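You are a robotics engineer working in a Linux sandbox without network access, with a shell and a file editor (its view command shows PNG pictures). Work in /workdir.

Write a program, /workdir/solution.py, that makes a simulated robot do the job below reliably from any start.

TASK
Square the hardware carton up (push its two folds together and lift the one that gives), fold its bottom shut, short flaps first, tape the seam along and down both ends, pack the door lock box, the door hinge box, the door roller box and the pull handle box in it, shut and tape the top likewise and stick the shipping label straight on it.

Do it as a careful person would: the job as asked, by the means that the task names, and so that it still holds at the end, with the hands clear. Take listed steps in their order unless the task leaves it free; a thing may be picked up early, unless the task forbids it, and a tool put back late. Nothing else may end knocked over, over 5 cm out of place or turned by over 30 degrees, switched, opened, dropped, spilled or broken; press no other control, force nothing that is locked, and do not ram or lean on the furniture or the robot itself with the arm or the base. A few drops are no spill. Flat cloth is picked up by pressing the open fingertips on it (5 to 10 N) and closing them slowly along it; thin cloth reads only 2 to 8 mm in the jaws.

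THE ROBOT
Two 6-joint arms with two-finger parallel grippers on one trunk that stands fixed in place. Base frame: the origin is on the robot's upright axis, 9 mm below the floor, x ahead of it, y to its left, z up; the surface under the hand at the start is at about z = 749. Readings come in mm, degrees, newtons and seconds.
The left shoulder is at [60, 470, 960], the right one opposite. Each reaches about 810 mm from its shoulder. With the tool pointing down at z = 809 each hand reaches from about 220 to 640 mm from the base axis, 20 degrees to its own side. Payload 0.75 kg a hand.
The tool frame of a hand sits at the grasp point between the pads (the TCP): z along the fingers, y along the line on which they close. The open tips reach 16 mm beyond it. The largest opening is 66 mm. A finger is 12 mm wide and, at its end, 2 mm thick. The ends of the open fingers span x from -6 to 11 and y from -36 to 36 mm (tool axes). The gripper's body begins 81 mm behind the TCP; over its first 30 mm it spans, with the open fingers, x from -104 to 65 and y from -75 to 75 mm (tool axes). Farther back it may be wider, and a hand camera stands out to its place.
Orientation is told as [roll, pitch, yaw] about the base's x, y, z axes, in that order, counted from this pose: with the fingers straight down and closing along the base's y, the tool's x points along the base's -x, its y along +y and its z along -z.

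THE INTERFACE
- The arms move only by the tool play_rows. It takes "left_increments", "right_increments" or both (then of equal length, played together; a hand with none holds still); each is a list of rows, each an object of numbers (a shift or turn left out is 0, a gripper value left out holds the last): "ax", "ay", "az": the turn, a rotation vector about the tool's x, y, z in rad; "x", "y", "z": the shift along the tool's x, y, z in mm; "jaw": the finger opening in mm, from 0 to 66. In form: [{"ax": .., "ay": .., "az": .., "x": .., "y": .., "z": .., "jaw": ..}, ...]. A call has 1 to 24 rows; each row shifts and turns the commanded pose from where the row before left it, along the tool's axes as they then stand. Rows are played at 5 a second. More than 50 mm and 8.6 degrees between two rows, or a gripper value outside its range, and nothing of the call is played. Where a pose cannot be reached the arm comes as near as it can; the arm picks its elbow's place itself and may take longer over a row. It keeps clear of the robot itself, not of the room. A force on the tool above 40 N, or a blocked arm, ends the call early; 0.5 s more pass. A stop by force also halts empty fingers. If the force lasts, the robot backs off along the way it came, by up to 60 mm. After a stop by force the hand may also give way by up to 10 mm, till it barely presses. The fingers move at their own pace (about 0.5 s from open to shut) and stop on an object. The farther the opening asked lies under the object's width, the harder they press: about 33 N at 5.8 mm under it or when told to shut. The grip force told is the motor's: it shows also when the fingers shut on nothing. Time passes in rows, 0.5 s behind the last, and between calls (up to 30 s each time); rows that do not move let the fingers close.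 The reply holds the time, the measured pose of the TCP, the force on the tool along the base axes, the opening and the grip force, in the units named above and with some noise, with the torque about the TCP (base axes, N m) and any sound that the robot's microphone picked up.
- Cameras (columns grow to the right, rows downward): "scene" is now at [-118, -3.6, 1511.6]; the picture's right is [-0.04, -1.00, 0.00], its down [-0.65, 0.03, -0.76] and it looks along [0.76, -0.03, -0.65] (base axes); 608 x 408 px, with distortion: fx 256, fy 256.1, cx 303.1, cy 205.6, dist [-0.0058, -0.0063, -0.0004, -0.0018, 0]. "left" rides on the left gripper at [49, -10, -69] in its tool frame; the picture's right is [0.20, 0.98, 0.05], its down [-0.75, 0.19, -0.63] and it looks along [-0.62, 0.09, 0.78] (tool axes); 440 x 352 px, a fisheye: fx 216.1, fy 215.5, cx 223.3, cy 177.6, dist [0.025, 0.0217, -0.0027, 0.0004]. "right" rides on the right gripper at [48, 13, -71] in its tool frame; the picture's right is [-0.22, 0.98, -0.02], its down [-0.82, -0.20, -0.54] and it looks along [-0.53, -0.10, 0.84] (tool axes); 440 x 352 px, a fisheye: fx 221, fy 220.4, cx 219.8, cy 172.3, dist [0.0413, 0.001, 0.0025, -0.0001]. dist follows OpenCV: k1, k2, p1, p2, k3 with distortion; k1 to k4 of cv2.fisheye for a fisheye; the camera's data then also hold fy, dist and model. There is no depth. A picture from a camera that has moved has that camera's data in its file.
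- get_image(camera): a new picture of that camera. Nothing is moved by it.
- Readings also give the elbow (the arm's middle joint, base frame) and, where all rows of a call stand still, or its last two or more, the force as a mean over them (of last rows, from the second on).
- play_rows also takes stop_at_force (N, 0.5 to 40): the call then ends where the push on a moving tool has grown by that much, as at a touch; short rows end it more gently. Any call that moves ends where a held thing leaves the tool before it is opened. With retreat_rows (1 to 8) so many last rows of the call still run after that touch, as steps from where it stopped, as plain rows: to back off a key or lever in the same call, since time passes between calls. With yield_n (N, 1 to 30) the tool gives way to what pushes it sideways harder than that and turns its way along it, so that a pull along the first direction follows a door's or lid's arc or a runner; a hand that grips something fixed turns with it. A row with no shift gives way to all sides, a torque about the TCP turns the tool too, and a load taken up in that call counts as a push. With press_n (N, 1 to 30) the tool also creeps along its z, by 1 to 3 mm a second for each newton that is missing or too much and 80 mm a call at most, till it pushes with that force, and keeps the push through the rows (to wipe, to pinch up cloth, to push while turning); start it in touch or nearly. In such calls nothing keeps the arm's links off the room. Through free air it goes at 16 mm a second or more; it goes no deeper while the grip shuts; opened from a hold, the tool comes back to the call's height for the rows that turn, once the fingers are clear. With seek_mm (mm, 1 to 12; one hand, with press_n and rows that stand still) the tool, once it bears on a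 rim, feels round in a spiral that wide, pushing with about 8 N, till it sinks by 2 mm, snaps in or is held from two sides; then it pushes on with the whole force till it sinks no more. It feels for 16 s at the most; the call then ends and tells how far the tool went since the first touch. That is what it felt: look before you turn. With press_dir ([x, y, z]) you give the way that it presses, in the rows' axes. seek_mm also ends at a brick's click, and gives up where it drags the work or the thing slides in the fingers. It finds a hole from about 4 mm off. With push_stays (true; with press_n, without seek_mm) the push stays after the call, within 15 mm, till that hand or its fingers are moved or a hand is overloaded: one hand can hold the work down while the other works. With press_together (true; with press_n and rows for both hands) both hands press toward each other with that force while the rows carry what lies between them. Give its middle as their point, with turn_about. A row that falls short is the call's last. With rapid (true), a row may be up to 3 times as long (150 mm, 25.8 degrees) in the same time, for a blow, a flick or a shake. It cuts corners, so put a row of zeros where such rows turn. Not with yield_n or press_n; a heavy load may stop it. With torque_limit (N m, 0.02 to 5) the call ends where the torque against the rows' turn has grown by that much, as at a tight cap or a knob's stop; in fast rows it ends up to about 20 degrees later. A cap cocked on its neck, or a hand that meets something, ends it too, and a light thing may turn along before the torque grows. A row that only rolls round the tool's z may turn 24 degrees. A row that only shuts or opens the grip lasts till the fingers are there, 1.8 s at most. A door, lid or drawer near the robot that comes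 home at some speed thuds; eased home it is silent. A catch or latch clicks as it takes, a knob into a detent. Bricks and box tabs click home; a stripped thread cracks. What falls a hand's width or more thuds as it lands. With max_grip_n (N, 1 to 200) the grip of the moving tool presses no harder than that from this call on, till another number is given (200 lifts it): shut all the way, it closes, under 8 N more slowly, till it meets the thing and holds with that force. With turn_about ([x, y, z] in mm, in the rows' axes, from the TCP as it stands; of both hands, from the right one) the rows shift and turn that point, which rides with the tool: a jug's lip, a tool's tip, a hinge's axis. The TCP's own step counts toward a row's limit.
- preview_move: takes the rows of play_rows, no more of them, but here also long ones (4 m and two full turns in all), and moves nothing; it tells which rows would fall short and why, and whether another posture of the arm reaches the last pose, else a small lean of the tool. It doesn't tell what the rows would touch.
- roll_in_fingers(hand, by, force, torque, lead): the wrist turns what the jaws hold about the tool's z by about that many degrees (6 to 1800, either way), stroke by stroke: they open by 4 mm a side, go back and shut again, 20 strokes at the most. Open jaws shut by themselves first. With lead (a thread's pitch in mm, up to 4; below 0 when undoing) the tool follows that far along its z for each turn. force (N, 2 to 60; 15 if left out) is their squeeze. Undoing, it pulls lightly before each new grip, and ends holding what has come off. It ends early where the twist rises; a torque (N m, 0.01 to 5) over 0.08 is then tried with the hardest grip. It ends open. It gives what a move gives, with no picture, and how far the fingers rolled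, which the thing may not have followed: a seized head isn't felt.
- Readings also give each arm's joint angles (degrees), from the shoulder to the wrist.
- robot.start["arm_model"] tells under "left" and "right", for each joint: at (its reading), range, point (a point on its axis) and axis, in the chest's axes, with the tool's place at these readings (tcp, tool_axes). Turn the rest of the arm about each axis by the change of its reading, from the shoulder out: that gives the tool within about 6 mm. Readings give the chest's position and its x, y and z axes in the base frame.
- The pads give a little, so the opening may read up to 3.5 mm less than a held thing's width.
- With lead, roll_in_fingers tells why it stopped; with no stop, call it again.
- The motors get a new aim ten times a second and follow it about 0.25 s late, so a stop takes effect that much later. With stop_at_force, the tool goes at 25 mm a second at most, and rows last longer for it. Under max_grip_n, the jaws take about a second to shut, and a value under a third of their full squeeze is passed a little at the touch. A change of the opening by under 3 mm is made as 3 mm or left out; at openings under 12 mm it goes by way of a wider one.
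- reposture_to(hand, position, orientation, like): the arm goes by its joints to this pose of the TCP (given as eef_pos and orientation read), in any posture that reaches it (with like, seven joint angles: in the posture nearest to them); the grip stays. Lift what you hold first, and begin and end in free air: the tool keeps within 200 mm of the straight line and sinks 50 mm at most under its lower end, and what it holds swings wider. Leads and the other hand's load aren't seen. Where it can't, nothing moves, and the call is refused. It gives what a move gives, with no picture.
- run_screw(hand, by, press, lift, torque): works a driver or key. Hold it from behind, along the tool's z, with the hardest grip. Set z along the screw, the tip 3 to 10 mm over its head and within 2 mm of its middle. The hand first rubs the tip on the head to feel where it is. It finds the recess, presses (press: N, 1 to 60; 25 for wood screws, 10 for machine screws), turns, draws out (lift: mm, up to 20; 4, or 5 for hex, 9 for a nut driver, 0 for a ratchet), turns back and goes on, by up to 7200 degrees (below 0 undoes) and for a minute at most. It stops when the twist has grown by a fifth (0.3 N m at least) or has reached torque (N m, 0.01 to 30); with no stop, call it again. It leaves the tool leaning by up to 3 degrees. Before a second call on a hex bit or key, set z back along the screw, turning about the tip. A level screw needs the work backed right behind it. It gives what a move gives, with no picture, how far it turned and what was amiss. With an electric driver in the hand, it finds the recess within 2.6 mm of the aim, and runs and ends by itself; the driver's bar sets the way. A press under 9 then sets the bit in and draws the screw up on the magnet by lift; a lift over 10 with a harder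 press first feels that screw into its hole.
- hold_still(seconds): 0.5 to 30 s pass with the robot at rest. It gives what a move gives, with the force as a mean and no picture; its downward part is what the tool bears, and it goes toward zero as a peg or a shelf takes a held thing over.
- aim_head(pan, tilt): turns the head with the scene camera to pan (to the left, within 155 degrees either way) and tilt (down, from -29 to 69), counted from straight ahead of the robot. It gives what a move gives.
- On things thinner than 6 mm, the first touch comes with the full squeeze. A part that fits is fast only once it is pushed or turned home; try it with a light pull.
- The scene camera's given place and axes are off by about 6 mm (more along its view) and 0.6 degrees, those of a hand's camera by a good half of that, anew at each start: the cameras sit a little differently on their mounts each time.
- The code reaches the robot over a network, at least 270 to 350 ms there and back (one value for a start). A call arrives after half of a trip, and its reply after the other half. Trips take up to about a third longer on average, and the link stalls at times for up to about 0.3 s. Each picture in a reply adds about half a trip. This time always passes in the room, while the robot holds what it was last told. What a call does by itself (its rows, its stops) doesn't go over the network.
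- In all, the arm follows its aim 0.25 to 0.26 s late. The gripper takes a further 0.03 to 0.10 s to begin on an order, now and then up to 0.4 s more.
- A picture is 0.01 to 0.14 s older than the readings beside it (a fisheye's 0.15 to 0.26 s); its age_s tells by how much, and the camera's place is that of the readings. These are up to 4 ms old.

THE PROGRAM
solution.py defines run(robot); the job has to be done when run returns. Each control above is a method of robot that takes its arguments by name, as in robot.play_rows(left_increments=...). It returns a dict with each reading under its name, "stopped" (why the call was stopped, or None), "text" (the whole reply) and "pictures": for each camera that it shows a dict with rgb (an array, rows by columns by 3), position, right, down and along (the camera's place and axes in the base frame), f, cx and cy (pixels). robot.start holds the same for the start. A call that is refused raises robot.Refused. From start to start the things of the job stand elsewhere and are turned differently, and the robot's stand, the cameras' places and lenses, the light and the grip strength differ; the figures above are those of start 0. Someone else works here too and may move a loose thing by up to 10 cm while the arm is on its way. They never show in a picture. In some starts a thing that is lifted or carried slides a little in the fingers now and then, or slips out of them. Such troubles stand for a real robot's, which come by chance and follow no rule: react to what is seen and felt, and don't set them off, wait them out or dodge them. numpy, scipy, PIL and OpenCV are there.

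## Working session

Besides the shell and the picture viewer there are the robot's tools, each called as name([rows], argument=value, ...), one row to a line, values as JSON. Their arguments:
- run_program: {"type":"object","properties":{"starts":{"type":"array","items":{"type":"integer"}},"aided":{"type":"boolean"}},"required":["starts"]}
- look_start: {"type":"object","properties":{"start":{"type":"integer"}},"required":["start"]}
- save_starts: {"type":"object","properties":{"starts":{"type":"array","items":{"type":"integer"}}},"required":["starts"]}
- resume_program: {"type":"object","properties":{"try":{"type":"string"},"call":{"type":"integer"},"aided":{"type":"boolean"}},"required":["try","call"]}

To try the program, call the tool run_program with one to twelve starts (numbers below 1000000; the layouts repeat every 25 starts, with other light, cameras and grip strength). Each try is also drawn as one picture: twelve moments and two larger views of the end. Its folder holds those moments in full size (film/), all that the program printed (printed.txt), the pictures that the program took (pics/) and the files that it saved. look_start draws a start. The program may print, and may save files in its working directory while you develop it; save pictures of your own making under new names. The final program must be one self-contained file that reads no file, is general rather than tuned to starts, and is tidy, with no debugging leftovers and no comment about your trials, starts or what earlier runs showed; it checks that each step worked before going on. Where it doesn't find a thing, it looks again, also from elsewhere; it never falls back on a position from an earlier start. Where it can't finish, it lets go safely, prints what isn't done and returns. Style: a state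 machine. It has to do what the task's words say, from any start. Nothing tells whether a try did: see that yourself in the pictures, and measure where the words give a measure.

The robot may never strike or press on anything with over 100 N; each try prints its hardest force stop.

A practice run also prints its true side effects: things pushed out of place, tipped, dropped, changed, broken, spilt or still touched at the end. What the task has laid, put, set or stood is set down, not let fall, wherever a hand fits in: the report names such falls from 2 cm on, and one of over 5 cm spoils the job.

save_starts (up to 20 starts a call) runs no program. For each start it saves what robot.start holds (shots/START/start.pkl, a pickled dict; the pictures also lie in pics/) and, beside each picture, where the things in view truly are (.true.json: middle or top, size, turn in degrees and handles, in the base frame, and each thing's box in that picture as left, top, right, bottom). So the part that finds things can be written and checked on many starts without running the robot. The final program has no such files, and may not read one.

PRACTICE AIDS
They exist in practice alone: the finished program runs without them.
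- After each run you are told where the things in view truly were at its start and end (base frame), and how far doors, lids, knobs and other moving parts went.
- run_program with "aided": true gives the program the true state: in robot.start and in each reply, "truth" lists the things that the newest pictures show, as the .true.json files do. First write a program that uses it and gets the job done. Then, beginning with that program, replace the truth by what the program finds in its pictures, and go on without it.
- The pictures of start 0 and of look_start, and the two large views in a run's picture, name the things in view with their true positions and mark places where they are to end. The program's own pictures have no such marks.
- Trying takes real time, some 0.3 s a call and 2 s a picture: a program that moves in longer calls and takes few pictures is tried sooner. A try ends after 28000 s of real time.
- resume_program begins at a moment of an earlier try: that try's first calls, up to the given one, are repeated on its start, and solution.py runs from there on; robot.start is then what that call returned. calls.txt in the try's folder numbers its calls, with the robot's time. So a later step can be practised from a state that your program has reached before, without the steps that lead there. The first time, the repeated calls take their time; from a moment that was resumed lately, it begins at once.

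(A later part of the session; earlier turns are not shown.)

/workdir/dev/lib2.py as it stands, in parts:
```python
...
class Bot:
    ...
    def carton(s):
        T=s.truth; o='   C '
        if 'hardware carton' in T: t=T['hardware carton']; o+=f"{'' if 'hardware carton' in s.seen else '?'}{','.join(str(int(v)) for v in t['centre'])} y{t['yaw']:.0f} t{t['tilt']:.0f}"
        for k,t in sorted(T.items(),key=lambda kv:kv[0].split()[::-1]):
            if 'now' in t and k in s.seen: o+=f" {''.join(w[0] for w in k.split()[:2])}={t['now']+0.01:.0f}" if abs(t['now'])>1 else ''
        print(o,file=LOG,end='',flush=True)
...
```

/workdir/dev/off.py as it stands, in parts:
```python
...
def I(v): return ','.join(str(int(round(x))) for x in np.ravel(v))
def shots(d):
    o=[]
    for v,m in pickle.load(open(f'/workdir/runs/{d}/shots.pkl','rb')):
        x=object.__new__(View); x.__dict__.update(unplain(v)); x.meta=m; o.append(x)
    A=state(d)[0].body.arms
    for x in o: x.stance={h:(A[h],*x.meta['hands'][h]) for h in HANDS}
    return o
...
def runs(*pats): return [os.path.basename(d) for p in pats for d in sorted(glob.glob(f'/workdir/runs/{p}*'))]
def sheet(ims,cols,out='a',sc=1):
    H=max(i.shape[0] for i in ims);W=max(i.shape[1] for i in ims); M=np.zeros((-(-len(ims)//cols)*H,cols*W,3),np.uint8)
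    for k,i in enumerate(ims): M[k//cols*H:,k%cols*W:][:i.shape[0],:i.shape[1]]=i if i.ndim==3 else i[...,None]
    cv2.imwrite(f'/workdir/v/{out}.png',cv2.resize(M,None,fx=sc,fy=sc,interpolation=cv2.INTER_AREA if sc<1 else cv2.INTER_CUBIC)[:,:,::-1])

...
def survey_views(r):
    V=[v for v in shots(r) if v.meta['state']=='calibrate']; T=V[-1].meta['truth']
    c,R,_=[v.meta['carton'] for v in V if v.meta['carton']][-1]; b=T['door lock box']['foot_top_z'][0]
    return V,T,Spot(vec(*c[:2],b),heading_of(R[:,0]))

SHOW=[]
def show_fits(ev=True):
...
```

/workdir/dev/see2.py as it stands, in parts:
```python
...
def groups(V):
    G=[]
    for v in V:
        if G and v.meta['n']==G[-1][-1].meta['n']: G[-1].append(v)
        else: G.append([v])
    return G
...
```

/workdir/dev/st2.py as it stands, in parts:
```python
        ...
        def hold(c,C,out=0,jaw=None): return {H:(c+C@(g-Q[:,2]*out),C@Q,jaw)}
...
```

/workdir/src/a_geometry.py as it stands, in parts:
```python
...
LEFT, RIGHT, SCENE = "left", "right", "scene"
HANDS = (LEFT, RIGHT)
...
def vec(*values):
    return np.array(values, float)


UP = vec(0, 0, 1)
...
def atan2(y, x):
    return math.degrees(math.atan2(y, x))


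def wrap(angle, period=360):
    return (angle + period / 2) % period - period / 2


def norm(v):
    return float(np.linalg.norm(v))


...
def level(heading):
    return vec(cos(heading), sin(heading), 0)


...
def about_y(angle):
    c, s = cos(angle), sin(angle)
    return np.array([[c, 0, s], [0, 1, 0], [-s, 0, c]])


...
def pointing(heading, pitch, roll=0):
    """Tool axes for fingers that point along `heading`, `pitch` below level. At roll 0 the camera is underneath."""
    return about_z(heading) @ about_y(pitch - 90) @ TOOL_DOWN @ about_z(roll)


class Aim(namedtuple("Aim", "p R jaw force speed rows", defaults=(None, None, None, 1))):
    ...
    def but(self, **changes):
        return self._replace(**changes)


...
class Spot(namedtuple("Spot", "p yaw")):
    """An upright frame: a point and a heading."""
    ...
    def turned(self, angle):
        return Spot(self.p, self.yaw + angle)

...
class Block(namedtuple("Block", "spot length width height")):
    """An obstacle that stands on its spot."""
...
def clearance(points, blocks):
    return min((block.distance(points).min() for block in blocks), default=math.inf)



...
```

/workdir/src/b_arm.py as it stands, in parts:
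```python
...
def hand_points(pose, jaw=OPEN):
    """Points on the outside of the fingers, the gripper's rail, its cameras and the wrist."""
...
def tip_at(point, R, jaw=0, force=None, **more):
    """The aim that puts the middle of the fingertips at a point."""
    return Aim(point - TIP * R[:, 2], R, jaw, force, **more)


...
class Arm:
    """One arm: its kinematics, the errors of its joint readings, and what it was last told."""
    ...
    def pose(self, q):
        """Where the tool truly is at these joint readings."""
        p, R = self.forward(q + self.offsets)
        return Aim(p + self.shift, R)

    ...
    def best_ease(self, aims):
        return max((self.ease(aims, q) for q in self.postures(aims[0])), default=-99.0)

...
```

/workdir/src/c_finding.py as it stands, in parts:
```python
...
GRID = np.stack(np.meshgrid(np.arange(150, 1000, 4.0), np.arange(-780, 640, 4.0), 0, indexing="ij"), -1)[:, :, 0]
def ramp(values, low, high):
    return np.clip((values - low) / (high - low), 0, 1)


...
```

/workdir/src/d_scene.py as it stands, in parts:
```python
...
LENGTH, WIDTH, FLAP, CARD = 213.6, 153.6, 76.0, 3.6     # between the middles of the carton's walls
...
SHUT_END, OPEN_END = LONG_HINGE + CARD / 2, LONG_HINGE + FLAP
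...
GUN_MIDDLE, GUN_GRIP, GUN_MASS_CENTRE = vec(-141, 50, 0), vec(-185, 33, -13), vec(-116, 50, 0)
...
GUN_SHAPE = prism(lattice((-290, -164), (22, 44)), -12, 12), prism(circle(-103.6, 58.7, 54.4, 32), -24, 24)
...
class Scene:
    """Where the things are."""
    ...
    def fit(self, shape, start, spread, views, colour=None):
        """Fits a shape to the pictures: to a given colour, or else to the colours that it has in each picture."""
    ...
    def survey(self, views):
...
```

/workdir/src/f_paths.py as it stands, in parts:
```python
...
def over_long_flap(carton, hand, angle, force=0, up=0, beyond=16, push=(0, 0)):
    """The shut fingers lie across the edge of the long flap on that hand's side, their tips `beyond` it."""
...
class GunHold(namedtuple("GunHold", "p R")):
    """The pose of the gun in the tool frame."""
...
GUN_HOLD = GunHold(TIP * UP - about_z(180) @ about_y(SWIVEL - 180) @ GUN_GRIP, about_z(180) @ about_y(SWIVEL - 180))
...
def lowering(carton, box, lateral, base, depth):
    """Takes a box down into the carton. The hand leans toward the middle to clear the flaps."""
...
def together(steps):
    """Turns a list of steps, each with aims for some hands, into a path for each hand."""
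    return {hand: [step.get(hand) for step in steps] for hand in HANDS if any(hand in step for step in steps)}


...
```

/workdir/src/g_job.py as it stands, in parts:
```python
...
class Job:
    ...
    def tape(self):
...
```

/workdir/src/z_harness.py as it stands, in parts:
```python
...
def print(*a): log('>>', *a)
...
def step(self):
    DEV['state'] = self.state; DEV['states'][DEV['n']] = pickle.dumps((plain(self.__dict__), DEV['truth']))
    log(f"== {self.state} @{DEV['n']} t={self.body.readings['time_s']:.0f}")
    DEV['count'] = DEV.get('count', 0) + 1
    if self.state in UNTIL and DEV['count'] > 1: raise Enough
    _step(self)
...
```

```bash
cd /workdir && cat dev/off.py; echo -------; cat dev/see2.py; echo ------; cat dev/dr.py; cat lg sv fv; ls runs | tail -40 | tr '\n' ' '; df -h . | tail -1
```

```text
"""offline helpers"""
import glob,pickle,os,sys,time
for f in sorted(glob.glob('/workdir/src/[a-y]_*.py')): exec(compile(open(f).read(),f,'exec'))
np.set_printoptions(precision=1,suppress=True,linewidth=200)
_h=open('/workdir/src/z_harness.py').read(); exec(_h[_h.index('def unplain'):_h.index('class Enough')])
def I(v): return ','.join(str(int(round(x))) for x in np.ravel(v))
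def shots(d):
    o=[]
    for v,m in pickle.load(open(f'/workdir/runs/{d}/shots.pkl','rb')):
        x=object.__new__(View); x.__dict__.update(unplain(v)); x.meta=m; o.append(x)
    A=state(d)[0].body.arms
    for x in o: x.stance={h:(A[h],*x.meta['hands'][h]) for h in HANDS}
    return o
def state(d,n=-1):
    s,t=pickle.loads(pickle.load(open(f'/workdir/runs/{d}/states.pkl','rb'))[n]); j=object.__new__(Job); j.__dict__.update(unplain(s)); return j,t
def runs(*pats): return [os.path.basename(d) for p in pats for d in sorted(glob.glob(f'/workdir/runs/{p}*'))]
def sheet(ims,cols,out='a',sc=1):
    H=max(i.shape[0] for i in ims);W=max(i.shape[1] for i in ims); M=np.zeros((-(-len(ims)//cols)*H,cols*W,3),np.uint8)
    for k,i in enumerate(ims): M[k//cols*H:,k%cols*W:][:i.shape[0],:i.shape[1]]=i if i.ndim==3 else i[...,None]
    cv2.imwrite(f'/workdir/v/{out}.png',cv2.resize(M,None,fx=sc,fy=sc,interpolation=cv2.INTER_AREA if sc<1 else cv2.INTER_CUBIC)[:,:,::-1])

def use_truth():
    g=globals(); g['DEV']={}; exec(_h[_h.index('def true_carton'):_h.index('def clog')],g); exec(open('/workdir/dev/truth.py').read(),g)
def fake(j,verbose=True):
    """dry run: no physics; the scene is as expected"""
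    b=j.body; b.readings={'time_s':0}; j.scene.__dict__={**Scene().__dict__,**j.scene.__dict__}
    Body.call=lambda s,c,**k:{'stopped':None}; Body.joints=lambda s,h:s.arms[h].q; Body.look=lambda s,*c:[]
    class Any(float):
        __lt__=__gt__=lambda s,o:(o in(17,28))
        __sub__=lambda s,o:0
    Body.gap=lambda s,h:Any(1)
    for k in ('flat','tube','carton','gun','label'): setattr(Scene,'find_'+k,lambda s,*a,k=k,**kw:getattr(s,k))
    Scene.find_box=lambda s,n,*a,**k:s.boxes[n]; Scene.find_hold=lambda s,v,t,h:h
    j.worst={}
    def play(s,tracks,**o):
        out=''
        for h,t in tracks.items():
            a=s.arms[h]; Q=np.array([a.q]+[x[0] for x in t]); m=np.minimum(Q-JOINT_LOW,JOINT_HIGH-Q).min(0); d=abs(np.diff(Q,axis=0)).max()
            for x in t: a.row_to(*x)
            c=min(clearance(hand_points(a.pose(q),a.jaw),j.scene.fixtures()) for q in Q)
            out+=f' |{h[0]} n{len(t)} m{m.min():.0f}(q{m.argmin()}) d{d:.0f} c{c:.0f}'
            w=j.worst.setdefault(j.state,[99,0,999]); w[:]=min(w[0],round(m.min())),max(w[1],round(d)),min(w[2],round(c))
        if verbose: print(j.state,out)
    Body.play=play
    return j

def dense_hand(a,jaw=None):
    jaw=(a.jaw or 0) if jaw is None else jaw
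    def box(x,y,z): return list(itertools.product(*[np.linspace(l,h,int((h-l)/10)+2) for l,h in (x,y,z)]))
    P=box((-20,20),(-75,75),(-103,-81))+box((-104,-20),(-22,22),(-140,-102))+box((20,65),(-22,22),(-103,-65))+box((-30,30),(-32,32),(-235,-103))
    for z in np.linspace(-81,16,14):
        w=np.interp(z,(-55,-20,16),(24,14,6)); t=np.interp(z,(-55,-20,16),(29,15,2))
        P+=[(x*w,s*(jaw/2+k*t),z) for x in(-1,0,1) for s in(-1,1) for k in(0,.5,1)]
    return a.p+np.array(P)@a.R.T

def ortho(v,spot,z,x0,x1,y0,y1,res=1.0):
    X,Y=np.meshgrid(np.arange(x0,x1,res),np.arange(y1,y0,-res)); P=spot.world(np.stack([X,Y,0*X+z],-1).reshape(-1,3))
    uv=v.project(P).reshape(*X.shape,2).astype(np.float32); return cv2.remap(v.rgb,uv[...,0],uv[...,1],cv2.INTER_CUBIC)

def layouts():
    import json
    L={}
    for d in glob.glob('/workdir/shots/*'):
        for f in glob.glob(d+'/pics/*.true.json'):
            for t in json.load(open(f))['things']: L.setdefault(int(os.path.basename(d))%25,{}).setdefault(t['name'],t)
    return dict(sorted(L.items()))

def arm_gap(A,al,ar,extra=None):
    out=[]
    for h,a in ((LEFT,al),(RIGHT,ar)):
        q=A[h].postures(a)
        if not q: return -99
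        *_,e,w=A[h].links(q[0]); out.append((dense_hand(a),np.linspace(e,w,20)))
    (hl,fl),(hr,fr)=out
    if extra is not None: hr=np.vstack([hr,extra])
    return min(cdist(hl,hr).min(),cdist(hl,fr).min()-35,cdist(fl,hr).min()-35,cdist(fl,fr).min()-70)
def fine_ease(arm,P):
    Q=[Aim(*blend(a,b,t)) for a,b in zip(P,P[1:]) for t in np.linspace(0,1,8)]; return arm.best_ease(Q)
def trace(arm,P,k=0):
    q=arm.postures(P[0])[k]; o=[]
    for a,b in zip(P[:1]+P,P):
        for t in np.linspace(0,1,12):
            n=Arm.nearest(arm.postures(blend(a,b,t)),q); q=q if n is None else n
        o+=[f"{norm(b.p-200*b.R[:,2]-arm.shoulder):.0f}:{I(q[3:])}"]
    return ' '.join(o)

def survey_views(r):
    V=[v for v in shots(r) if v.meta['state']=='calibrate']; T=V[-1].meta['truth']
    c,R,_=[v.meta['carton'] for v in V if v.meta['carton']][-1]; b=T['door lock box']['foot_top_z'][0]
    return V,T,Spot(vec(*c[:2],b),heading_of(R[:,0]))

SHOW=[]
def show_fits(ev=True):
    g=globals(); _f=g['fit_outline']
    def f(shape,start,spread,S):
        r=_f(shape,start,spread,S); SHOW.append([])
        for s in S:
            im=s.rgb.astype(np.uint8).copy(); e=np.dstack([(127+120*s.evidence).astype(np.uint8)]*3)
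            for p,c in ((start,(0,120,255)),(r,(0,255,0))):
                m=cv2.morphologyEx(s.cover(shape(*p)),cv2.MORPH_GRADIENT,np.ones((2,2)))>0; im[m]=c; e[m]=c
            SHOW[-1]+=[im,e] if ev else [im]
        return r
    g['fit_outline']=f
-------
exec(open('/workdir/dev/off.py').read())
def groups(V):
    G=[]
    for v in V:
        if G and v.meta['n']==G[-1][-1].meta['n']: G[-1].append(v)
        else: G.append([v])
    return G
def true_flaps(v,c):
    o=[None]*4
    for k,t in v.meta['truth'].items():
        if k.endswith('flap') and t['pivot'][2]>c.p[2]+30:
            l=c.local(vec(*t['pivot'])); o[(0 if l[0]<0 else 2) if abs(l[0])>70 else (1 if l[1]<0 else 3)]=t['now']
    return o
if __name__=='__main__':
  S5=Scene(); S5.survey(survey_views('056_start5')[0])
  for r in runs(*sys.argv[1:]):
    for g in groups(shots(r)):
        m=g[-1].meta
        if m['state']=='calibrate' or len(g)<2 or not m['carton']: continue
        c,R,a=m['carton']; s=S5; t0=time.time(); DEBUG.clear()
        try:
          if abs(R[2,1])>.99 and a>60:
            C=Spot(c,wrap(heading_of(R[:,0])+90,180)-90); sk=wrap(heading_of(R[:,0]*cos(a)+R[:,2]*sin(a))-C.yaw-90,180); tf=true_flaps(g[-1],C)
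            s.upright=c[2]<830; s.skew=0; s.flaps=[30*round((f or 0)/30) for f in tf]; s.carton=C.turned(12); k=s.find_carton(g)
            print(r[:3],str(m['state'])[:9],''.join(v.camera[0] for v in g),I(k.p-C.p),f"{k.yaw-C.yaw:.1f}° sk{sk:.0f}{s.skew-sk:+.1f}",' '.join(f"{-99 if a is None else a:.0f}/{b:.0f}" for a,b in zip(tf or [],s.flaps)),DEBUG[0][1],f"{time.time()-t0:.1f}s")
          elif abs(R[2,1])>.5: continue
          elif a>30:
            s.flat=Spot(c,heading_of(R[:,0])); k=s.find_tube(g); print(r[:3],'tube',I(k.p-c),f"{k.yaw-s.flat.yaw:.1f} {a-90:.0f}/{s.skew:.0f}",DEBUG[0][1])
          else: k=s.find_flat(g); print(r[:3],'flat',I(k.p-c),f"{k.yaw-heading_of(R[:,0]):.1f}",DEBUG[0][1])
        except Setback as e: print(r,m['state'],e)
------
exec(open('/workdir/dev/off.py').read())
r,n=sys.argv[1].split(':'); j=fake(state(r,int(n))[0],len(sys.argv)>3); j.scene.skew=-15
for st in sys.argv[2].split(','):
    j.state=st; getattr(j,st)()
print(j.worst)
#!/bin/bash
# lg RUN [from-pattern] [width]
for d in /workdir/runs/$1*; do echo "--- $(basename $d)"; sed -n "/${2:-== plan}/,\$p" $d/log.txt | sed -E "s/ [bflr]b=(89|90)//g" | cut -c1-${3:-170} | tr -s ' '; echo; done
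#!/usr/bin/env python3
"""sv RUN i,j,k [cols] [scale]  - sheet of shots"""
exec(open('/workdir/dev/off.py').read())
V=shots(runs(sys.argv[1])[0]); a=sys.argv
sheet([V[i].rgb if V[i].camera!=SCENE else V[i].rgb[28:380,84:524] for i in map(int,a[2].split(','))],int(a[3]) if len(a)>3 else 3,sc=float(a[4]) if len(a)>4 else 1)
#!/usr/bin/env python3
"""fv RUN i,j,k [cols] [scale] - film frames"""
exec(open('/workdir/dev/off.py').read())
a=sys.argv; F=sorted(glob.glob(f'/workdir/runs/{runs(a[1])[0]}/film/*')); ims=[cv2.imread(F[int(i)])[:,:,::-1] for i in a[2].split(',')]
print([os.path.basename(F[int(i)]) for i in a[2].split(',')],ims[0].shape)
sheet(ims,int(a[3]) if len(a)>3 else 3,sc=float(a[4]) if len(a)>4 else 1)
057_start2 057_start3 057_start6 057_start8 058_start3 058_start5 059_start5 060_start5 061_start5 062_start5 063_start5 064_start5 065_start5 066_start5 067_start5 068_start5 069_start5 070_start5 071_start5 072_start5 073_start5 074_start5 075_start5 076_start5 077_start5 078_start5 079_start5 080_start5 081_start5 082_start5 083_start5 084_start5 085_start5 086_start5 087_start5 088_start5 089_start5 090_start5 091_start5 092_start5 /dev/vda        252G  3.0G   79G   4% /
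```

```bash
cd /workdir && ./ed src/c_finding.py <<'E'
def best_match(maps, marks, yaws):
    """The cell and the yaw at which each set of marks lies best on its map, and how well."""
=>
def best_match(maps, marks, near, leeway):
    """The cell and the yaw at which each set of marks lies best on its map, and how well. `near` is the likeliest spot."""
====
    best = -1, None, None
    for yaw in yaws:
        score = 1
=>
    distance = np.zeros((rows, columns)) if near.p is None else np.linalg.norm((GRID - near.p)[..., :2], axis=-1)
    likely = (distance < 150) * (1 - 0.25 * ramp(distance, 10, 60))
    best = -1, None, None
    for yaw in near.yaw + np.arange(-leeway, leeway, 5):
        score = likely * (1 if near.p is None else 1 - 0.25 * ramp(abs(yaw - near.yaw), 5, 30))
E
./ed d <<'E'
    def search(self, name, marks, views, yaw=0, leeway=180, avoid=()):
=>
    def search(self, name, marks, views, near=None, leeway=180, avoid=()):
====
yaw + np.arange(-leeway, leeway, 5))
=>
near or Spot(None, 0), leeway)
====
marks, views, -180, 90)
=>
marks, views, Spot(None, -180), 90)
====
marks, views, self.flat.yaw, 45)
=>
marks, views, self.tube, 45)
====
marks, views, self.carton.yaw, 45)
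=>
marks, views, self.carton, 45)
====
marks, views, -90, 60)
=>
marks, views, Spot(None, -90), 60)
====
        self.flat = max((spot, spot.turned(180)), key
=>
        self.flat = max((Spot(spot.p, wrap(spot.yaw + turn + 90) - 90) for turn in (0, 180)), key
E
sed -i 's/s.carton=C.turned(12)/s.carton=Spot(C.p+(8,-8,0),C.yaw+6)/; s/s.flat=Spot(c,heading_of(R\[:,0\])); k=s.find_tube/s.tube=s.flat=Spot(c,heading_of(R[:,0])); k=s.find_tube/' dev/see2.py
python3 dev/see2.py 06[5-9] 07 08 09 2>&1 | tail -70
```

```text
071 put_gun_b sr 2,-2,1 1.5° sk-2-1.9 90/90 90/92 90/91 90/91 0.79 0.2s
071 check_tap slr 1,-3,1 0.2° sk-2-0.3 90/90 90/89 90/90 90/91 0.77 0.3s
072 tape slr 2,0,1 -0.2° sk-3-2.3 90/90 90/85 90/92 88/100 0.58 0.3s
072 tape slr 0,1,1 -0.5° sk-2+2.4 90/90 90/89 90/85 90/85 0.69 0.3s
072 put_gun_b sr 1,-2,1 0.5° sk-2-2.7 90/90 90/80 90/93 90/97 0.8 0.2s
072 check_tap slr 2,-3,1 -0.0° sk-2+0.0 90/90 90/88 90/90 90/90 0.77 0.3s
073 turn_over slr 3,-3,1 -0.2° sk-2-1.8 90/90 90/98 90/91 90/91 0.72 0.3s
074 None slr 3,-2,1 -0.2° sk-2-1.3 90/90 90/97 90/94 90/91 0.72 0.3s
074 None slr 1,-4,1 -1.5° sk-2+0.0 90/90 90/105 90/86 90/90 0.63 0.3s
074 None slr 0,-6,-3 -0.8° sk-2+1.2 90/71 90/87 90/80 90/85 0.63 0.3s
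075 None slr 3,-2,1 -0.2° sk-2-1.3 90/90 90/97 90/94 90/91 0.72 0.3s
076 None slr 3,-2,1 -0.2° sk-2-1.3 90/90 90/97 90/94 90/91 0.72 0.3s
077 None slr 3,-2,1 -0.2° sk-2-1.3 90/90 90/97 90/94 90/91 0.72 0.3s
078 None slr 2,-2,1 -0.2° sk-2-1.3 90/90 90/99 90/94 90/91 0.72 0.3s
079 turn_over slr 2,-2,1 -0.2° sk-2-1.3 90/90 90/99 90/94 90/91 0.72 0.3s
079 spread_fl slr 3,-2,1 0.5° sk2-0.4 -0/2 1/3 0/5 0/4 0.78 0.4s
079 spread_fl slr 3,-2,1 0.5° sk2+0.2 -0/0 -30/-30 0/4 -28/-26 0.74 0.3s
079 pack sl 2,-3,1 1.5° sk2-1.2 -0/0 -30/-29 0/5 -28/-25 0.71 0.2s
079 pack sl 1,-2,1 1.2° sk2-3.4 -0/-2 -30/-29 0/2 -28/-26 0.62 0.3s
079 pack sl 2,-3,1 1.3° sk2-1.7 -0/0 -30/-29 0/4 -28/-26 0.71 0.2s
079 pack sl 0,-2,1 0.7° sk2-3.4 -0/-1 -30/-29 0/3 -28/-25 0.61 0.4s
079 pack sl 2,-4,1 1.2° sk2-1.2 -0/0 -30/-29 0/5 -28/-26 0.76 0.3s
079 pack sl 0,-3,1 0.6° sk2-3.1 -0/-2 -30/-28 0/3 -28/-26 0.62 0.3s
079 pack sl -3,-3,1 -0.0° sk2-3.6 -0/0 -30/-27 0/1 -28/-30 0.79 0.2s
079 pack sl 2,-3,1 1.0° sk2-2.4 -0/-2 -30/-29 0/4 -28/-25 0.62 0.3s
079 raise_fla slr 2,-3,1 1.0° sk2-1.0 -0/2 -30/-29 0/4 -28/-26 0.74 0.3s
079 raise_fla slr 2,-3,1 1.0° sk2-1.1 -0/3 -0/3 0/4 3/7 0.78 0.4s
081 fold_shor slr 3,-3,1 1.5° sk2-0.6 -0/1 -30/-29 0/5 -28/-28 0.74 0.3s
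081 fold_long sr 0,0,1 0.0° sk2+2.2 98/90 -30/-32 82/90 -28/-25 0.67 0.2s
081 fold_long sl 3,-2,1 0.9° sk0-0.2 90/90 90/88 90/90 -28/-25 0.75 0.3s
081 fold_long sr 1,-2,1 -0.2° sk0-1.3 90/90 90/92 90/90 89/100 0.69 0.3s
081 take_gun sr 0,-2,1 0.5° sk0-1.9 90/90 90/90 90/90 89/93 0.75 0.2s
081 tape slr 1,-2,1 0.5° sk0-0.9 90/90 90/91 90/90 89/96 0.61 0.3s
081 put_gun_b sr 0,-3,1 0.6° sk0-1.7 87/90 53/57 87/90 52/56 0.77 0.2s
081 check_tap slr 1,-2,1 -0.2° sk0-0.3 87/83 53/57 87/91 52/53 0.82 0.3s
083 None sl 1,-2,1 -0.2° sk0-2.0 89/90 73/75 89/90 72/84 0.65 0.2s
083 None sl 0,-2,1 0.6° sk0-2.0 88/90 60/62 88/90 56/59 0.67 0.3s
084 None slr 0,-2,1 0.5° sk0-1.4 90/90 90/90 90/90 89/95 0.6 0.3s
084 None slr 0,-2,1 -0.2° sk0-2.0 90/90 90/85 90/90 90/68 0.61 0.2s
084 None slr 0,-3,1 0.1° sk0-2.0 90/90 90/90 90/90 90/69 0.61 0.3s
084 None slr 1,-2,1 0.4° sk0-2.5 90/90 90/90 90/90 90/69 0.6 0.3s
085 None slr 0,-2,1 0.5° sk0-1.4 90/90 90/90 90/90 89/95 0.6 0.3s
085 None slr 1,-2,1 -0.2° sk0-2.4 90/90 90/90 90/90 90/68 0.61 0.3s
085 None slr 0,-3,1 0.4° sk0-2.0 90/90 90/90 90/90 90/71 0.61 0.2s
087 None slr 0,-2,1 0.5° sk0-2.0 89/90 82/83 89/90 81/89 0.63 0.3s
087 None slr 1,-2,1 0.5° sk0-1.3 89/90 75/55 89/90 74/78 0.64 0.2s
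088 None slr 0,-2,1 0.5° sk0-2.0 90/90 90/89 90/90 90/96 0.61 0.3s
088 None slr 1,-3,1 -0.2° sk0-2.1 90/90 90/90 90/90 90/69 0.65 0.3s
089 fold_long sr 1,0,1 0.5° sk2+2.0 98/90 -30/-32 82/90 -28/-25 0.67 0.3s
089 fold_long sl 2,-2,1 0.6° sk0-0.7 90/90 90/89 90/90 -28/-25 0.75 0.3s
089 fold_long sr 1,-1,1 0.2° sk0-1.3 90/90 90/92 90/90 90/114 0.7 0.3s
089 take_gun sr 0,-2,1 0.5° sk0-1.7 90/90 90/90 90/89 90/93 0.75 0.2s
089 tape slr 0,-3,1 0.2° sk-0-1.2 90/90 90/90 90/90 90/94 0.62 0.3s
089 put_gun_b sr 1,-2,1 -0.4° sk0-2.3 90/90 90/81 90/90 90/95 0.78 0.2s
089 check_tap slr 0,-1,1 -0.0° sk0+1.2 90/82 90/84 90/90 90/83 0.73 0.3s
090 tape slr 0,-2,1 0.2° sk-0-1.2 90/90 90/90 90/91 90/94 0.62 0.3s
090 put_gun_b sr 1,-2,1 0.1° sk0-1.8 90/90 90/83 90/90 90/95 0.78 0.2s
090 check_tap slr 2,-2,1 0.2° sk0+0.0 90/90 90/89 90/90 90/88 0.81 0.3s
091 None slr 1,-3,1 1.5° sk0-1.8 90/90 90/90 90/90 90/94 0.68 0.2s
091_start5 None the carton is not to be seen
091_start5 None the carton is not to be seen
091 None lr -36,-156,1 -14.8° sk0+14.4 90/90 90/90 90/90 90/77 0.31 0.2s
091 None slr 0,-3,1 -0.2° sk0-1.8 90/90 90/89 90/90 90/94 0.71 0.2s
092 None sr 1,-3,1 -0.2° sk0-1.3 90/90 90/92 90/89 90/95 0.78 0.2s
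092 None slr -1,-2,1 -0.8° sk-0-2.4 90/90 90/85 90/90 90/98 0.64 0.4s
092 None slr 1,-2,1 -0.2° sk-0-1.2 90/90 90/99 90/91 90/91 0.75 0.3s
092 None slr 1,-3,1 2.6° sk-0-3.0 90/90 90/96 90/89 90/90 0.66 0.3s
092 None lr 9,4,1 -1.8° sk-0+0.0 90/90 90/94 90/90 90/90 0.61 0.2s
092 None lr 2,-2,1 -1.5° sk-0+0.0 90/90 90/96 90/90 90/90 0.66 0.2s
092 None lr 3,-1,1 2.6° sk-0-3.0 90/90 90/94 90/90 90/100 0.62 0.2s
```

```bash
cd /workdir && sed -i 's/            print(r\[:3\],str(m/            if norm(k.p-C.p)>7 or abs(k.yaw-C.yaw)>2.7 or abs(s.skew-sk)>4 or os.environ.get("ALL"): print(r[:3],str(m/' dev/see2.py && python3 dev/see2.py 05[6-9] 06 070 2>&1 | tail -30
```

```text
059 flat 0,-3,-6 0.1 0.85
059 flat 0,-3,-7 0.3 0.84
059 flat -1,-3,-6 0.2 0.85
059 flat 0,-2,-4 0.4 0.83
059 flat -1,-3,-6 0.8 0.96
059 flat 0,-3,-6 0.6 0.97
059 tube 2,-3,-78 0.5 0/-1 0.95
066 tube 2,-3,-78 0.5 0/-1 0.95
067 tube 2,-3,-78 0.5 0/-1 0.95
068 tape slr 3,3,1 -3.2° sk-2-0.8 90/90 90/91 90/73 90/90 0.55 0.3s
070 tape slr -14,10,1 1.0° sk-2+18.6 90/107 90/90 90/88 90/90 0.67 0.3s
```

```bash
cd /workdir && grep -h -o 'G-\?[0-9]*,-\?[0-9]*,[0-9]* a-\?[0-9]*' runs/0{70,71,72,81,89,90}*/log.txt | uniq | awk 'NR%4==0' | tr '\n' ';' | cut -c1-900; python3 - <<'E'
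exec(open('/workdir/dev/off.py').read())
print(GUN_HOLD.p)
V=[v for v in shots('090_start5') if v.meta['state']=='tape'][:3]
sheet([v.rgb if v.camera!=SCENE else v.rgb[28:380,84:524] for v in V],3)
E
```

```text
G148,23,130 a48;G146,32,128 a48;G146,31,128 a48;G146,43,125 a48;G149,48,120 a50;G138,35,141 a44;G147,36,126 a49;G145,33,131 a47;G146,30,129 a48;G145,44,127 a48;G147,43,125 a48;G150,49,120 a51;G136,34,143 a42;G146,36,126 a48;G146,31,130 a48;G147,30,128 a48;G148,47,121 a50;G147,48,122 a49;G138,34,142 a43;G146,31,128 a48;G146,26,129 a48;G147,33,127 a48;G146,41,129 a48;G188,31,3 a90;G149,37,126 a49;G148,34,128 a48;G149,36,126 a48;G156,38,117 a52;G151,34,126 a49;G150,37,125 a49;G148,32,129 a48;G150,33,126 a49;G149,50,122 a49;G141,33,141 a44;
[150.1  33.  125. ]
```

View /workdir/v/a.png

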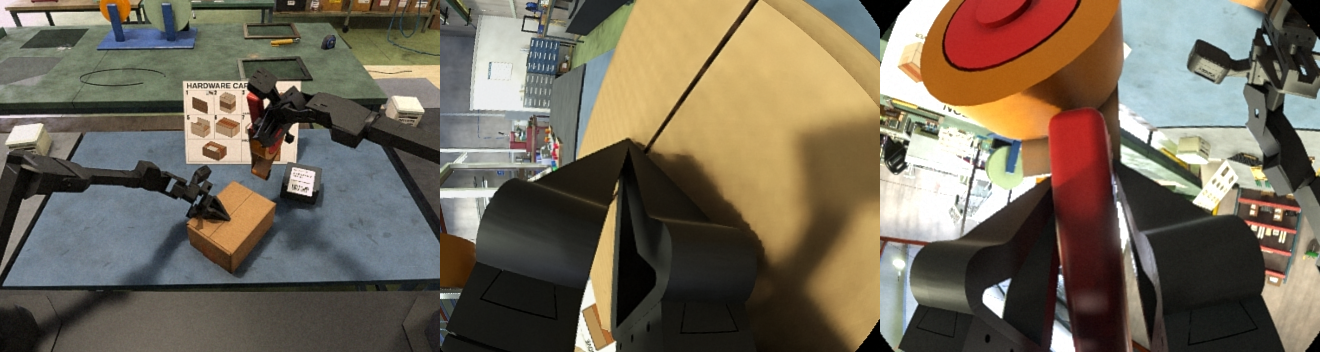

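```bash
cd /workdir && cat > dev/see3.py <<'E'
exec(open('/workdir/dev/off.py').read())
exec(open('/workdir/dev/see2.py').read().split("if __name__")[0].split('\n',1)[1])
show_fits()
S=Scene(); S.survey(survey_views('056_start5')[0]); SHOW.clear()
for r in runs(*sys.argv[1:]):
    for g in groups(shots(r)):
        m=g[-1].meta; arm,q,gap=g[-1].stance[RIGHT]
        if not 17<gap<28 or RIGHT not in [v.camera for v in g]: continue
        t=arm.pose(q); T=m['truth']['red tape gun']; c=vec(*T['centre']); v=vec(*T['handles'][0])-c
        R=Rotation.align_vectors([v,-t.R[:,1]],[vec(-93.3,-17.3,0),vec(0,1,0)],weights=[np.inf,1])[0].as_matrix()
        H=GunHold(t.R.T@(c-R@GUN_MIDDLE-t.p),t.R.T@R); o=f"{r[:3]} true {I(H.p)} a{atan2(H.R[0,0],H.R[2,0]):.1f}"
        for cams,h0 in (('rs',GUN_HOLD),('r',GUN_HOLD),('rs',GUN_HOLD.slipped(8,-8,6))):
            h=S.find_hold([v for v in g if v.camera[0] in cams],t,h0); o+=f" | {I((h.p-H.p)@H.R)} a{atan2(h.R[0,0],h.R[2,0]):.1f}"
        print(o)
sheet(SHOW[-3]+SHOW[-1],4,sc=0.8)
E
./ed f <<'E'
    def outline(self):
=>
    def slipped(self, along, across, turn):
        """The hold after the handle has slid and turned between the pads."""
        R = self.R @ about_y(turn)
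        return GunHold(self.p + self.R @ (GUN_GRIP + (along, 0, across)) - R @ GUN_GRIP, R)

    def outline(self):
E
./ed d <<'E'
    def find_label(
=>
    def find_hold(self, views, tool, hold):
        """How the gun sits in the hand."""
        def shape(*slip):
            p, R = hold.slipped(*slip)
            return [tool.p + (p + part @ R.T) @ tool.R.T for part in GUN_SHAPE]

        return hold.slipped(*self.fit(shape, (0, 0, 0), (4, 1, 3), views))

    def find_label(
E
python3 dev/see3.py 068 070 071 072 081 088 089 090
```

```text
068 true 144,35,127 a48.2 | 3,2,3 a49.1 | 3,2,4 a49.5 | 6,2,-2 a48.2
068 true 146,36,128 a48.0 | 2,3,2 a49.0 | 2,3,2 a49.4 | 4,3,0 a48.4
068 true 143,34,135 a45.9 | 2,1,4 a47.4 | 1,1,3 a47.0 | 5,1,1 a47.0
068 true 150,4,131 a48.0 | -10,-28,-2 a47.0 | -11,-28,9 a51.2 | 2,-29,-11 a45.8
070 true 145,34,128 a47.9 | 1,1,4 a49.2 | 1,1,6 a50.0 | 4,1,-2 a47.9
070 true 146,41,127 a47.9 | 1,8,4 a50.0 | 5,9,-3 a48.2 | 5,9,0 a49.4
071 true 145,34,128 a47.9 | 1,1,4 a49.2 | 1,1,6 a50.0 | 4,1,-2 a47.9
071 true 147,43,125 a48.5 | 3,10,4 a50.6 | 7,11,-4 a48.2 | 8,11,1 a50.4
072 true 145,34,128 a47.9 | 1,1,4 a49.2 | 1,1,6 a50.0 | 4,1,-2 a47.9
072 true 149,48,122 a49.5 | 1,16,10 a53.0 | 9,16,-5 a49.4 | 10,16,0 a51.0
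081 true 147,34,126 a48.6 | 2,1,4 a50.0 | 2,1,3 a50.0 | 6,1,-1 a48.8
088 true 145,36,126 a48.4 | 3,3,4 a49.8 | 3,3,3 a49.5 | 7,3,0 a48.8
088 true 146,32,128 a47.9 | 1,-1,5 a50.0 | 1,-1,5 a50.0 | 5,-1,1 a49.2
089 true 150,35,125 a49.1 | 1,2,3 a50.0 | 1,2,1 a50.0 | 6,2,-13 a46.6
090 true 150,35,125 a49.1 | 1,2,2 a50.0 | 1,2,1 a50.0 | 6,2,-8 a47.9
```

View /workdir/v/a.png

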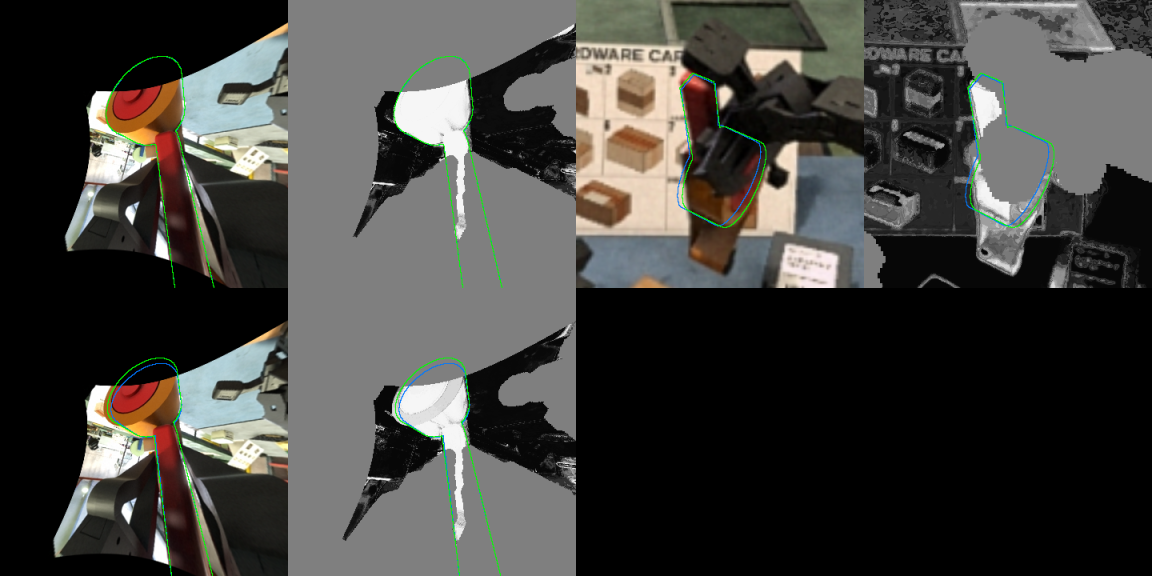

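```bash
cd /workdir && for d in runs/*; do if grep -q '== true_up' $d/log.txt 2>/dev/null; then echo -n "$(basename $d): "; sed -n '/== stand_up/,/== fold_long/p' $d/log.txt | grep -o '== [a-z_]*\|C [0-9,-]* y-\?[0-9]* w[0-9]*' | awk '/^==/{if(p)printf "%s ",p; printf "[%s] ",substr($2,1,6); p=""; next}{p=$2" "$3" "$4}END{print p}'; fi; done | cut -c1-220 | tail -24
```

```text
061_start5: 
062_start5: 
063_start5: 
066_start5: [stand_] 375,18,876 y-38 w62 [true_u] 374,18,876 y-40 w67 [fold_s] 400,21,877 y-4 w31 [end] 
067_start5: [stand_] 384,0,876 y-38 w87 [true_u] 385,0,876 y-38 w87 [fold_s] 386,-3,876 y-38 w88 [fold_l] 
```

```bash
cd /workdir && for d in runs/05[6-9]* runs/06[0-7]*; do echo -n "$(basename $d): "; sed -n '/== square/,/== fold_long/p' $d/log.txt | grep -o '== [a-z_]*\|C [0-9,-]* y-\?[0-9]* w[0-9]*' | awk '/^==/{if(p)printf "%s ",p; printf "[%s] ",substr($2,1,6); p=""; next}{p=$2" "$3" "$4}END{print p}'; done | cut -c1-220 | tail -24; ./lg 067 '== square' 150 | head -50; ./lg 066 '== square' 150 | sed -n '2,14p'
```

```text
056_start5: 
057_start10: 
057_start12: 
057_start15: 
057_start17: 
057_start18: 
057_start2: 
057_start3: 
057_start6: 
057_start8: 
058_start3: 
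058_start5: 
059_start5: [square] 483,91,829 y-120 w90 [stand_] 408,54,876 y-92 w70 [fold_s] 426,44,877 y-50 w32 [fold_l] 
060_start5: 
061_start5: 
062_start5: 
063_start5: 
064_start5: 
065_start5: 
066_start5: 
067_start5: 
--- 067_start5
```

```bash
cd /workdir && for d in runs/0[2-5]*; do if grep -q '== square' $d/log.txt 2>/dev/null; then echo -n "$(basename $d): "; sed -n '/== square/,/== fold_long/p' $d/log.txt | grep -o '== [a-z_]*\|C [0-9,-]* y-\?[0-9]* w[0-9]*' | awk '/^==/{if(p)printf "%s ",p; printf "[%s] ",substr($2,1,6); p=""; next}{p=$2" "$3" "$4}END{print p}'; fi; done | cut -c1-200 | tail -24; ./lg 067 '== stand' 150 | head -24; ./lg 066 '== stand' 150 | sed -n '2,14p'
```

```text
059_start5: [square] 483,91,829 y-120 w90 [stand_] 408,54,876 y-92 w70 [fold_s] 426,44,877 y-50 w32 [fold_l] 
--- 067_start5
 == stand_up @76 t=138
 #77 |l 354,203,1002 |r 379,-50,1001 C 482,91,829 y-120 w90 (slr0)
 #81 |r 339,-440,985
 #82 |l 349,182,906
 #83 |l 404,136,905 g2.3 C 483,91,829 y-120 w90
 #84 |l 437,33,1042 f-8,12,-6 g2.3 C 418,33,924 y-82 w89 up0,-49,28
 #85 |l 433,56,969 f11,-12,4 g2.3 C 385,0,877 y-38 w87
 #86 |l 425,65,1057 e1,3,0 f-12,13,-8 C 384,0,876 y-38 w87
 == true_up @86 t=169
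 #87 |l 289,136,1054 |r 287,-146,1053 C 385,0,876 y-38 w87 (slr3)
 == fold_short_flaps @90 t=171
 #91 |l 295,70,1031 |r 478,-70,1028 e2,-2,0 C 384,0,876 y-38 w87
 #92 |l 324,47,891 e-7,5,-8 |r 451,-39,895 e6,-7,-5 C 384,-2,876 y-38 w89 lb=141 rb=136
 #94 |l 336,38,918 e0,1,-3 |r 453,-49,1039 e1,1,-4 f14,9,3 C 386,-3,876 y-38 w88 lb=101 rb=82
 == fold_long_flaps @94 t=193
 #95 |r 288,-139,1053 (sr6)
 #98 |r 353,-103,1024
 #99 |r 397,-21,985 C 387,-2,876 y-38 w88 fb=43 lb=101 rb=84
 #100 |l 282,81,1041 |r 414,-6,926 e3,-1,-1 f-4,-5,10 C 387,-4,876 y-38 w88 bt=3
 #101 |r 389,-40,928 f-2,-2,12 C 384,-7,876 y-37 w87 ft=3
 #102 |l 289,138,1053 (sl8)
 #105 |l 416,95,1028
 #106 |l 372,9,983 e-3,-3,0 C 384,-7,876 y-37 w87 bb=46 ft=3
 == stand_up @76 t=138
 #77 |l 354,203,1002 |r 379,-50,1001 C 482,91,829 y-120 w90 (slr0)
 #81 |l 382,207,905
 #82 |l 401,140,905 g2.6 C 481,87,829 y-120 w87
 #83 |l 431,57,988 e1,0,-4 g2.3 C 375,23,887 y-39 w62 up0,-57,4 bb=-3 lb=3 rb=2
 #84 |l 433,57,975 e2,1,2 g2.3 C 375,19,878 y-38 w62 lb=5
 #85 |l 397,84,1042 C 375,18,876 y-38 w62 rb=2
 == true_up @85 t=164
 #86 |l 289,140,1077 |r 289,-146,1052 C 373,18,876 y-40 w67
 #87 |l 291,136,1052 |r 289,-146,1052 C 374,18,876 y-40 w67 (slr3)
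 == fold_short_flaps @90 t=170
 #91 |l 287,90,1029 |r 464,-56,1028 e2,-2,0
 #92 |l 328,54,946 e5,-6,46 g7.0 |r 435,-18,945 e3,-3,45 STOP stopped in row 23 (left hand): the force on the tool passed its limit at 40 N (the read
```

```bash
cd /workdir && cp -r src /tmp/src_ctx9 && ./ed f <<'E'
def at_folds(carton, skew, force=0, out=0, up=0, **more):
...
    return aims


def on_short_flap
=>
def pinching_long_flaps(carton, skew, jaw=0, up=0, shear=0, **more):
    """Each hand has the upright long flap on its side between its fingers."""
    across = level(carton.yaw + 90 + skew)
    return {hand: tip_at(carton.at(-50 * side, 0, OPEN_END - 30 + up) + side * WIDTH / 2 * across,
                         pointing(carton.yaw + 90 - 90 * side, 80), jaw, -side * shear * carton.x, **more)
            for hand, side in SIDES.items()}


def truing(carton, skew, goal):
    """Sheared past square, the creases spring back to it. The carton is moved to the goal on the way."""
    past = float(np.clip(-0.8 * skew, -14, 14))
    return together([pinching_long_flaps(carton, skew, 50, 60), pinching_long_flaps(carton, skew, 50, speed=60),
                     pinching_long_flaps(carton, skew, rows=4), pinching_long_flaps(goal, past, 0, 4, past / 10, rows=8, speed=40),
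                     pinching_long_flaps(goal, past, 0, 4, past / 10, rows=10), pinching_long_flaps(goal, 0, rows=5),
                     pinching_long_flaps(goal, 0, 50, rows=4), pinching_long_flaps(goal, 0, 50, 60)])


def on_short_flap
====
def facing(carton, hand):
=>
def shutting_short_flaps(carton, most):
    """The paths that fold each short flap by its most, and that ease off. The left hand stays on its flap."""
    fold = {hand: [on_short_flap(carton, hand, 0, 30, 45), on_short_flap(carton, hand, 0, 18).but(speed=100),
                   *(on_short_flap(carton, hand, min(angle, most[hand])) for angle in range(0, 121, 15)),
                   on_short_flap(carton, hand, most[hand], effort=1.5 if most[hand] > 120 else 1)] for hand in HANDS}
    ease = {hand: [on_short_flap(carton, hand, min(110, most[hand]), effort=0.5),
                   on_short_flap(carton, hand, 95, effort=0.3)] for hand in HANDS}
    ease[RIGHT] += [on_short_flap(carton, RIGHT, 70, 0, 15, 0), on_short_flap(carton, RIGHT, 0, 0, 60, 0)]
    return fold, ease


def facing(carton, hand):
====
def on_top(carton, hand
=>
def shutting_long_flap(carton, hand, angle=0):
    """The path that folds a long flap half way, from the angle at which it stands, and the one that shuts it."""
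    begin = [over_long_flap(carton, hand, 0, up=25, beyond=-25), over_long_flap(carton, hand, 0, up=12).but(speed=100),
             *(over_long_flap(carton, hand, fold, 7, push=(0, 1)) for fold in (3, 15, 30, 45))]
    if angle > 25:
        begin = [over_long_flap(carton, hand, 30, up=30), over_long_flap(carton, hand, 35, up=8), begin[-1]]
    return begin, [over_long_flap(carton, hand, fold, force) for fold, force in ((60, 6), (75, 6), (90, 12))]


def on_top(carton, hand
====
def clasping(carton,
=>
def taping(carton, hold):
    """The paths up the first wall and onto the top, along the top and down the last wall, and that cut the tape."""
    roll = functools.partial(rolling, carton, hold)
    first = [roll(-EDGE, -50, -90, 20, away=25), roll(-EDGE, TAIL, -90, 8, away=20, speed=80), roll(-EDGE, TAIL, -90, 6),
             roll(-EDGE, TAIL - 9, -90, 6, 3, rows=4), roll(-EDGE, 8, -90, 8, 3, lift=2),
             roll(-EDGE, -12, -90, 12, 1, lift=3), roll(6 - EDGE, -3, 0, 15, lift=2, rows=3),
             roll(16 - EDGE, 0, 0, 15, rows=2), roll(22 - EDGE, 0, 0, 15, 5, rows=2), roll(-55, 0, 0, 20, 7)]
    rest = [roll(EDGE - 14, 0, 0, 43, 4), roll(EDGE, 0, 45, 47, 2, rows=3),
            roll(EDGE, 10, 90, 51, 2.5, rows=3), roll(EDGE, TAIL - 6, 90, 54, 2.5)]
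    cut = [roll(EDGE, TAIL, 90, 36, 2), roll(EDGE, TAIL, 90, 28, away=30), roll(EDGE, -30, 90, 0, away=40),
           roll(EDGE, -90, 90, -10, away=20)]
    return first, rest, cut


def clasping(carton,
====



def at_long_flaps(
=>


def turning_over(carton, goal):
    """The paths that clasp the carton, that turn it over and set it down at the goal, and that let go."""
    high = goal.raised(185 - SHUT_END)
    take = [clasping(carton, out=50), clasping(carton, out=12), clasping(carton, speed=30), clasping(carton, 4, rows=4)]
    turn = [clasping(carton.raised(30), 4), *(clasping(high, 4, roll=roll) for roll in range(0, 181, 20)),
            clasping(goal.raised(20), 4, roll=180), clasping(goal, 3, 0, 180, 20, speed=25)]
    return together(take), together(turn), together([clasping(goal, 0, 0, 180, 22, rows=4), clasping(goal, 0, 35, 180, 32)])


def at_long_flaps(
====
def gripping(box,
=>
def spreading(carton):
    """The paths that bend both long flaps outward, and that let go."""
    bend = [at_long_flaps(carton, -1, 0, away=22, up=60), at_long_flaps(carton, -1, 0, away=18, speed=80),
            *(at_long_flaps(carton, -1, -angle, min(5, angle / 5)) for angle in range(0, 51, 10))]
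    leave = [at_long_flaps(carton, -1, -30), at_long_flaps(carton, -1, -18), at_long_flaps(carton, -1, -18, up=50)]
    return together(bend), together(leave)


def raising_long_flap(carton, hand):
    steps = [at_long_flaps(carton, 1, -35, away=25, up=40), at_long_flaps(carton, 1, -35, away=15, up=10),
             *(at_long_flaps(carton, 1, angle, force) for angle, force in ((-25, 0), (-10, 3), (9, 4))),
             at_long_flaps(carton, 1, 9, 4, rows=10), at_long_flaps(carton, 1, -5), at_long_flaps(carton, 1, -5, away=25, up=20)]
    return [step[hand] for step in steps]


def gripping(box,
====
class LabelGrip(
=>
def joined(stages):
    """The paths of the first stage's hands through all the stages."""
    return {hand: [aim for stage in stages for aim in stage.get(hand, []) if aim] for hand in stages[0]}


class LabelGrip(
====
SIDES = {LEFT: 1, RIGHT: -1}
=>
SIDES = {LEFT: 1, RIGHT: -1}
EDGE, TAIL = (LENGTH + CARD) / 2, 50    # the ends of the seam, and the length of the tape on each end wall
E
./ed a <<'E'
    def at(self, x, y, z):
=>
    def raised(self, height):
        return Spot(self.p + height * UP, self.yaw)

    def at(self, x, y, z):
E
cat > dev/wp.py <<'E'
exec(open('/workdir/dev/off.py').read())
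A={h:Arm(h) for h in HANDS}; base=[Block(Spot(vec(0,0,0),0),360,1400,833)]
def stages(P):
    lo,hi=P.raised(SHUT_END),P.raised(OPEN_END); b=Block(P,112,52,36)
    S={'true':truing(hi,-10,hi),'turn':joined(turning_over(hi,lo)),'spr':joined(spreading(lo)),'raise':{h:raising_long_flap(lo,h) for h in HANDS},'low+':{LEFT:lowering(lo,b,36,0,14)},'low-':{LEFT:lowering(lo,b,-36,0,14)}}
    for n,c in (('L',lo),('H',hi)):
        S['sh'+n]=joined(shutting_short_flaps(c,{LEFT:124,RIGHT:124})); S['lg'+n]={h:sum(shutting_long_flap(c,h),[])+[on_top(c,h,0,-55)] for h in HANDS}; S['tp'+n]={RIGHT:sum(taping(c,GUN_HOLD),[])}
    return S
if __name__=='__main__':
  for z in (745,):
   for yaw in (-22,-28,-33,-38,-43):
    for x in (355,370,385,400,415):
        o=''
        for y in (-25,-5,15,35,55):
            M={n+h[0]+k:v for n,s in stages(Spot(vec(x,y,z),yaw)).items() for h,p in s.items() for k,v in (('',A[h].best_ease(p)),('*',clearance(np.vstack([hand_points(a,a.jaw) for a in p]),base)))}
            k=min(M,key=M.get); o+=f"{M[k]:4.0f} {k:8}"
        print(yaw,x,o)
E
time python3 dev/wp.py
```

```text
-22 355    8 shHr     -99 shHr     -99 shHr     -99 shLr     -99 truer   
-22 370  -99 shHr     -99 shHr     -99 shLr     -99 truer    -99 truer   
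-22 385  -99 shHr     -99 shLr     -99 shLr     -99 truer    -99 truer   
-22 400  -99 shLr     -99 shLr     -99 truer    -99 truer    -99 truer   
-22 415  -99 shLr     -99 truer    -99 truer    -99 truer    -99 truer   
-28 355   15 low+l     13 shHr      -3 shHr     -99 shHr     -99 shLr    
-28 370   13 shHr      -0 shHr     -99 shHr     -99 shLr     -99 truer   
-28 385    0 shHr     -99 shHr     -99 shLr     -99 truer    -99 truer   
-28 400  -99 shHr     -99 shLr     -99 shLr     -99 truer    -99 truer   
-28 415  -99 shLr     -99 shLr     -99 truer    -99 truer    -99 truer   
-33 355   13 turnl     14 tpLr      14 shHr      -4 tpHr     -99 tpLr    
-33 370   11 turnl     12 turnl      3 shHr     -99 shHr     -99 shLr    
-33 385    8 turnl      4 shHr     -99 shHr     -99 shLr     -99 truer   
-33 400    4 shHr     -99 shHr     -99 shHr     -99 truer    -99 truer   
-33 415  -99 sprl     -99 shHr     -99 truer    -99 truer    -99 truer   
-38 355   -2 turnr*    -2 turnr*   -99 tpHr     -99 tpLr     -99 tpLr    
-38 370    5 turnl      7 turnl    -99 tpHr     -99 tpLr     -99 tpLr    
-38 385    1 turnl      3 turnl    -99 tpHr     -99 tpLr     -99 truer   
-38 400  -99 sprl      -2 turnl    -99 shHr     -99 tpLr     -99 truer   
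-38 415  -99 turnl    -99 sprl     -99 shHr     -99 truer    -99 truer   
-43 355  -99 tpHr     -99 tpLr     -99 tpLr     -99 tpLr     -99 tpLr    
-43 370   -7 tpHr     -99 tpLr     -99 tpLr     -99 tpLr     -99 tpLr    
-43 385  -99 turnl    -99 tpLr     -99 tpLr     -99 tpLr     -99 tpLr    
-43 400  -99 turnl    -99 turnl    -99 turnl    -99 tpLr     -99 truer   
-43 415  -99 turnl    -99 turnl    -99 turnl    -99 turnl    -99 truer   
real	0m5.713s
user	0m5.811s
sys	0m0.067s
```

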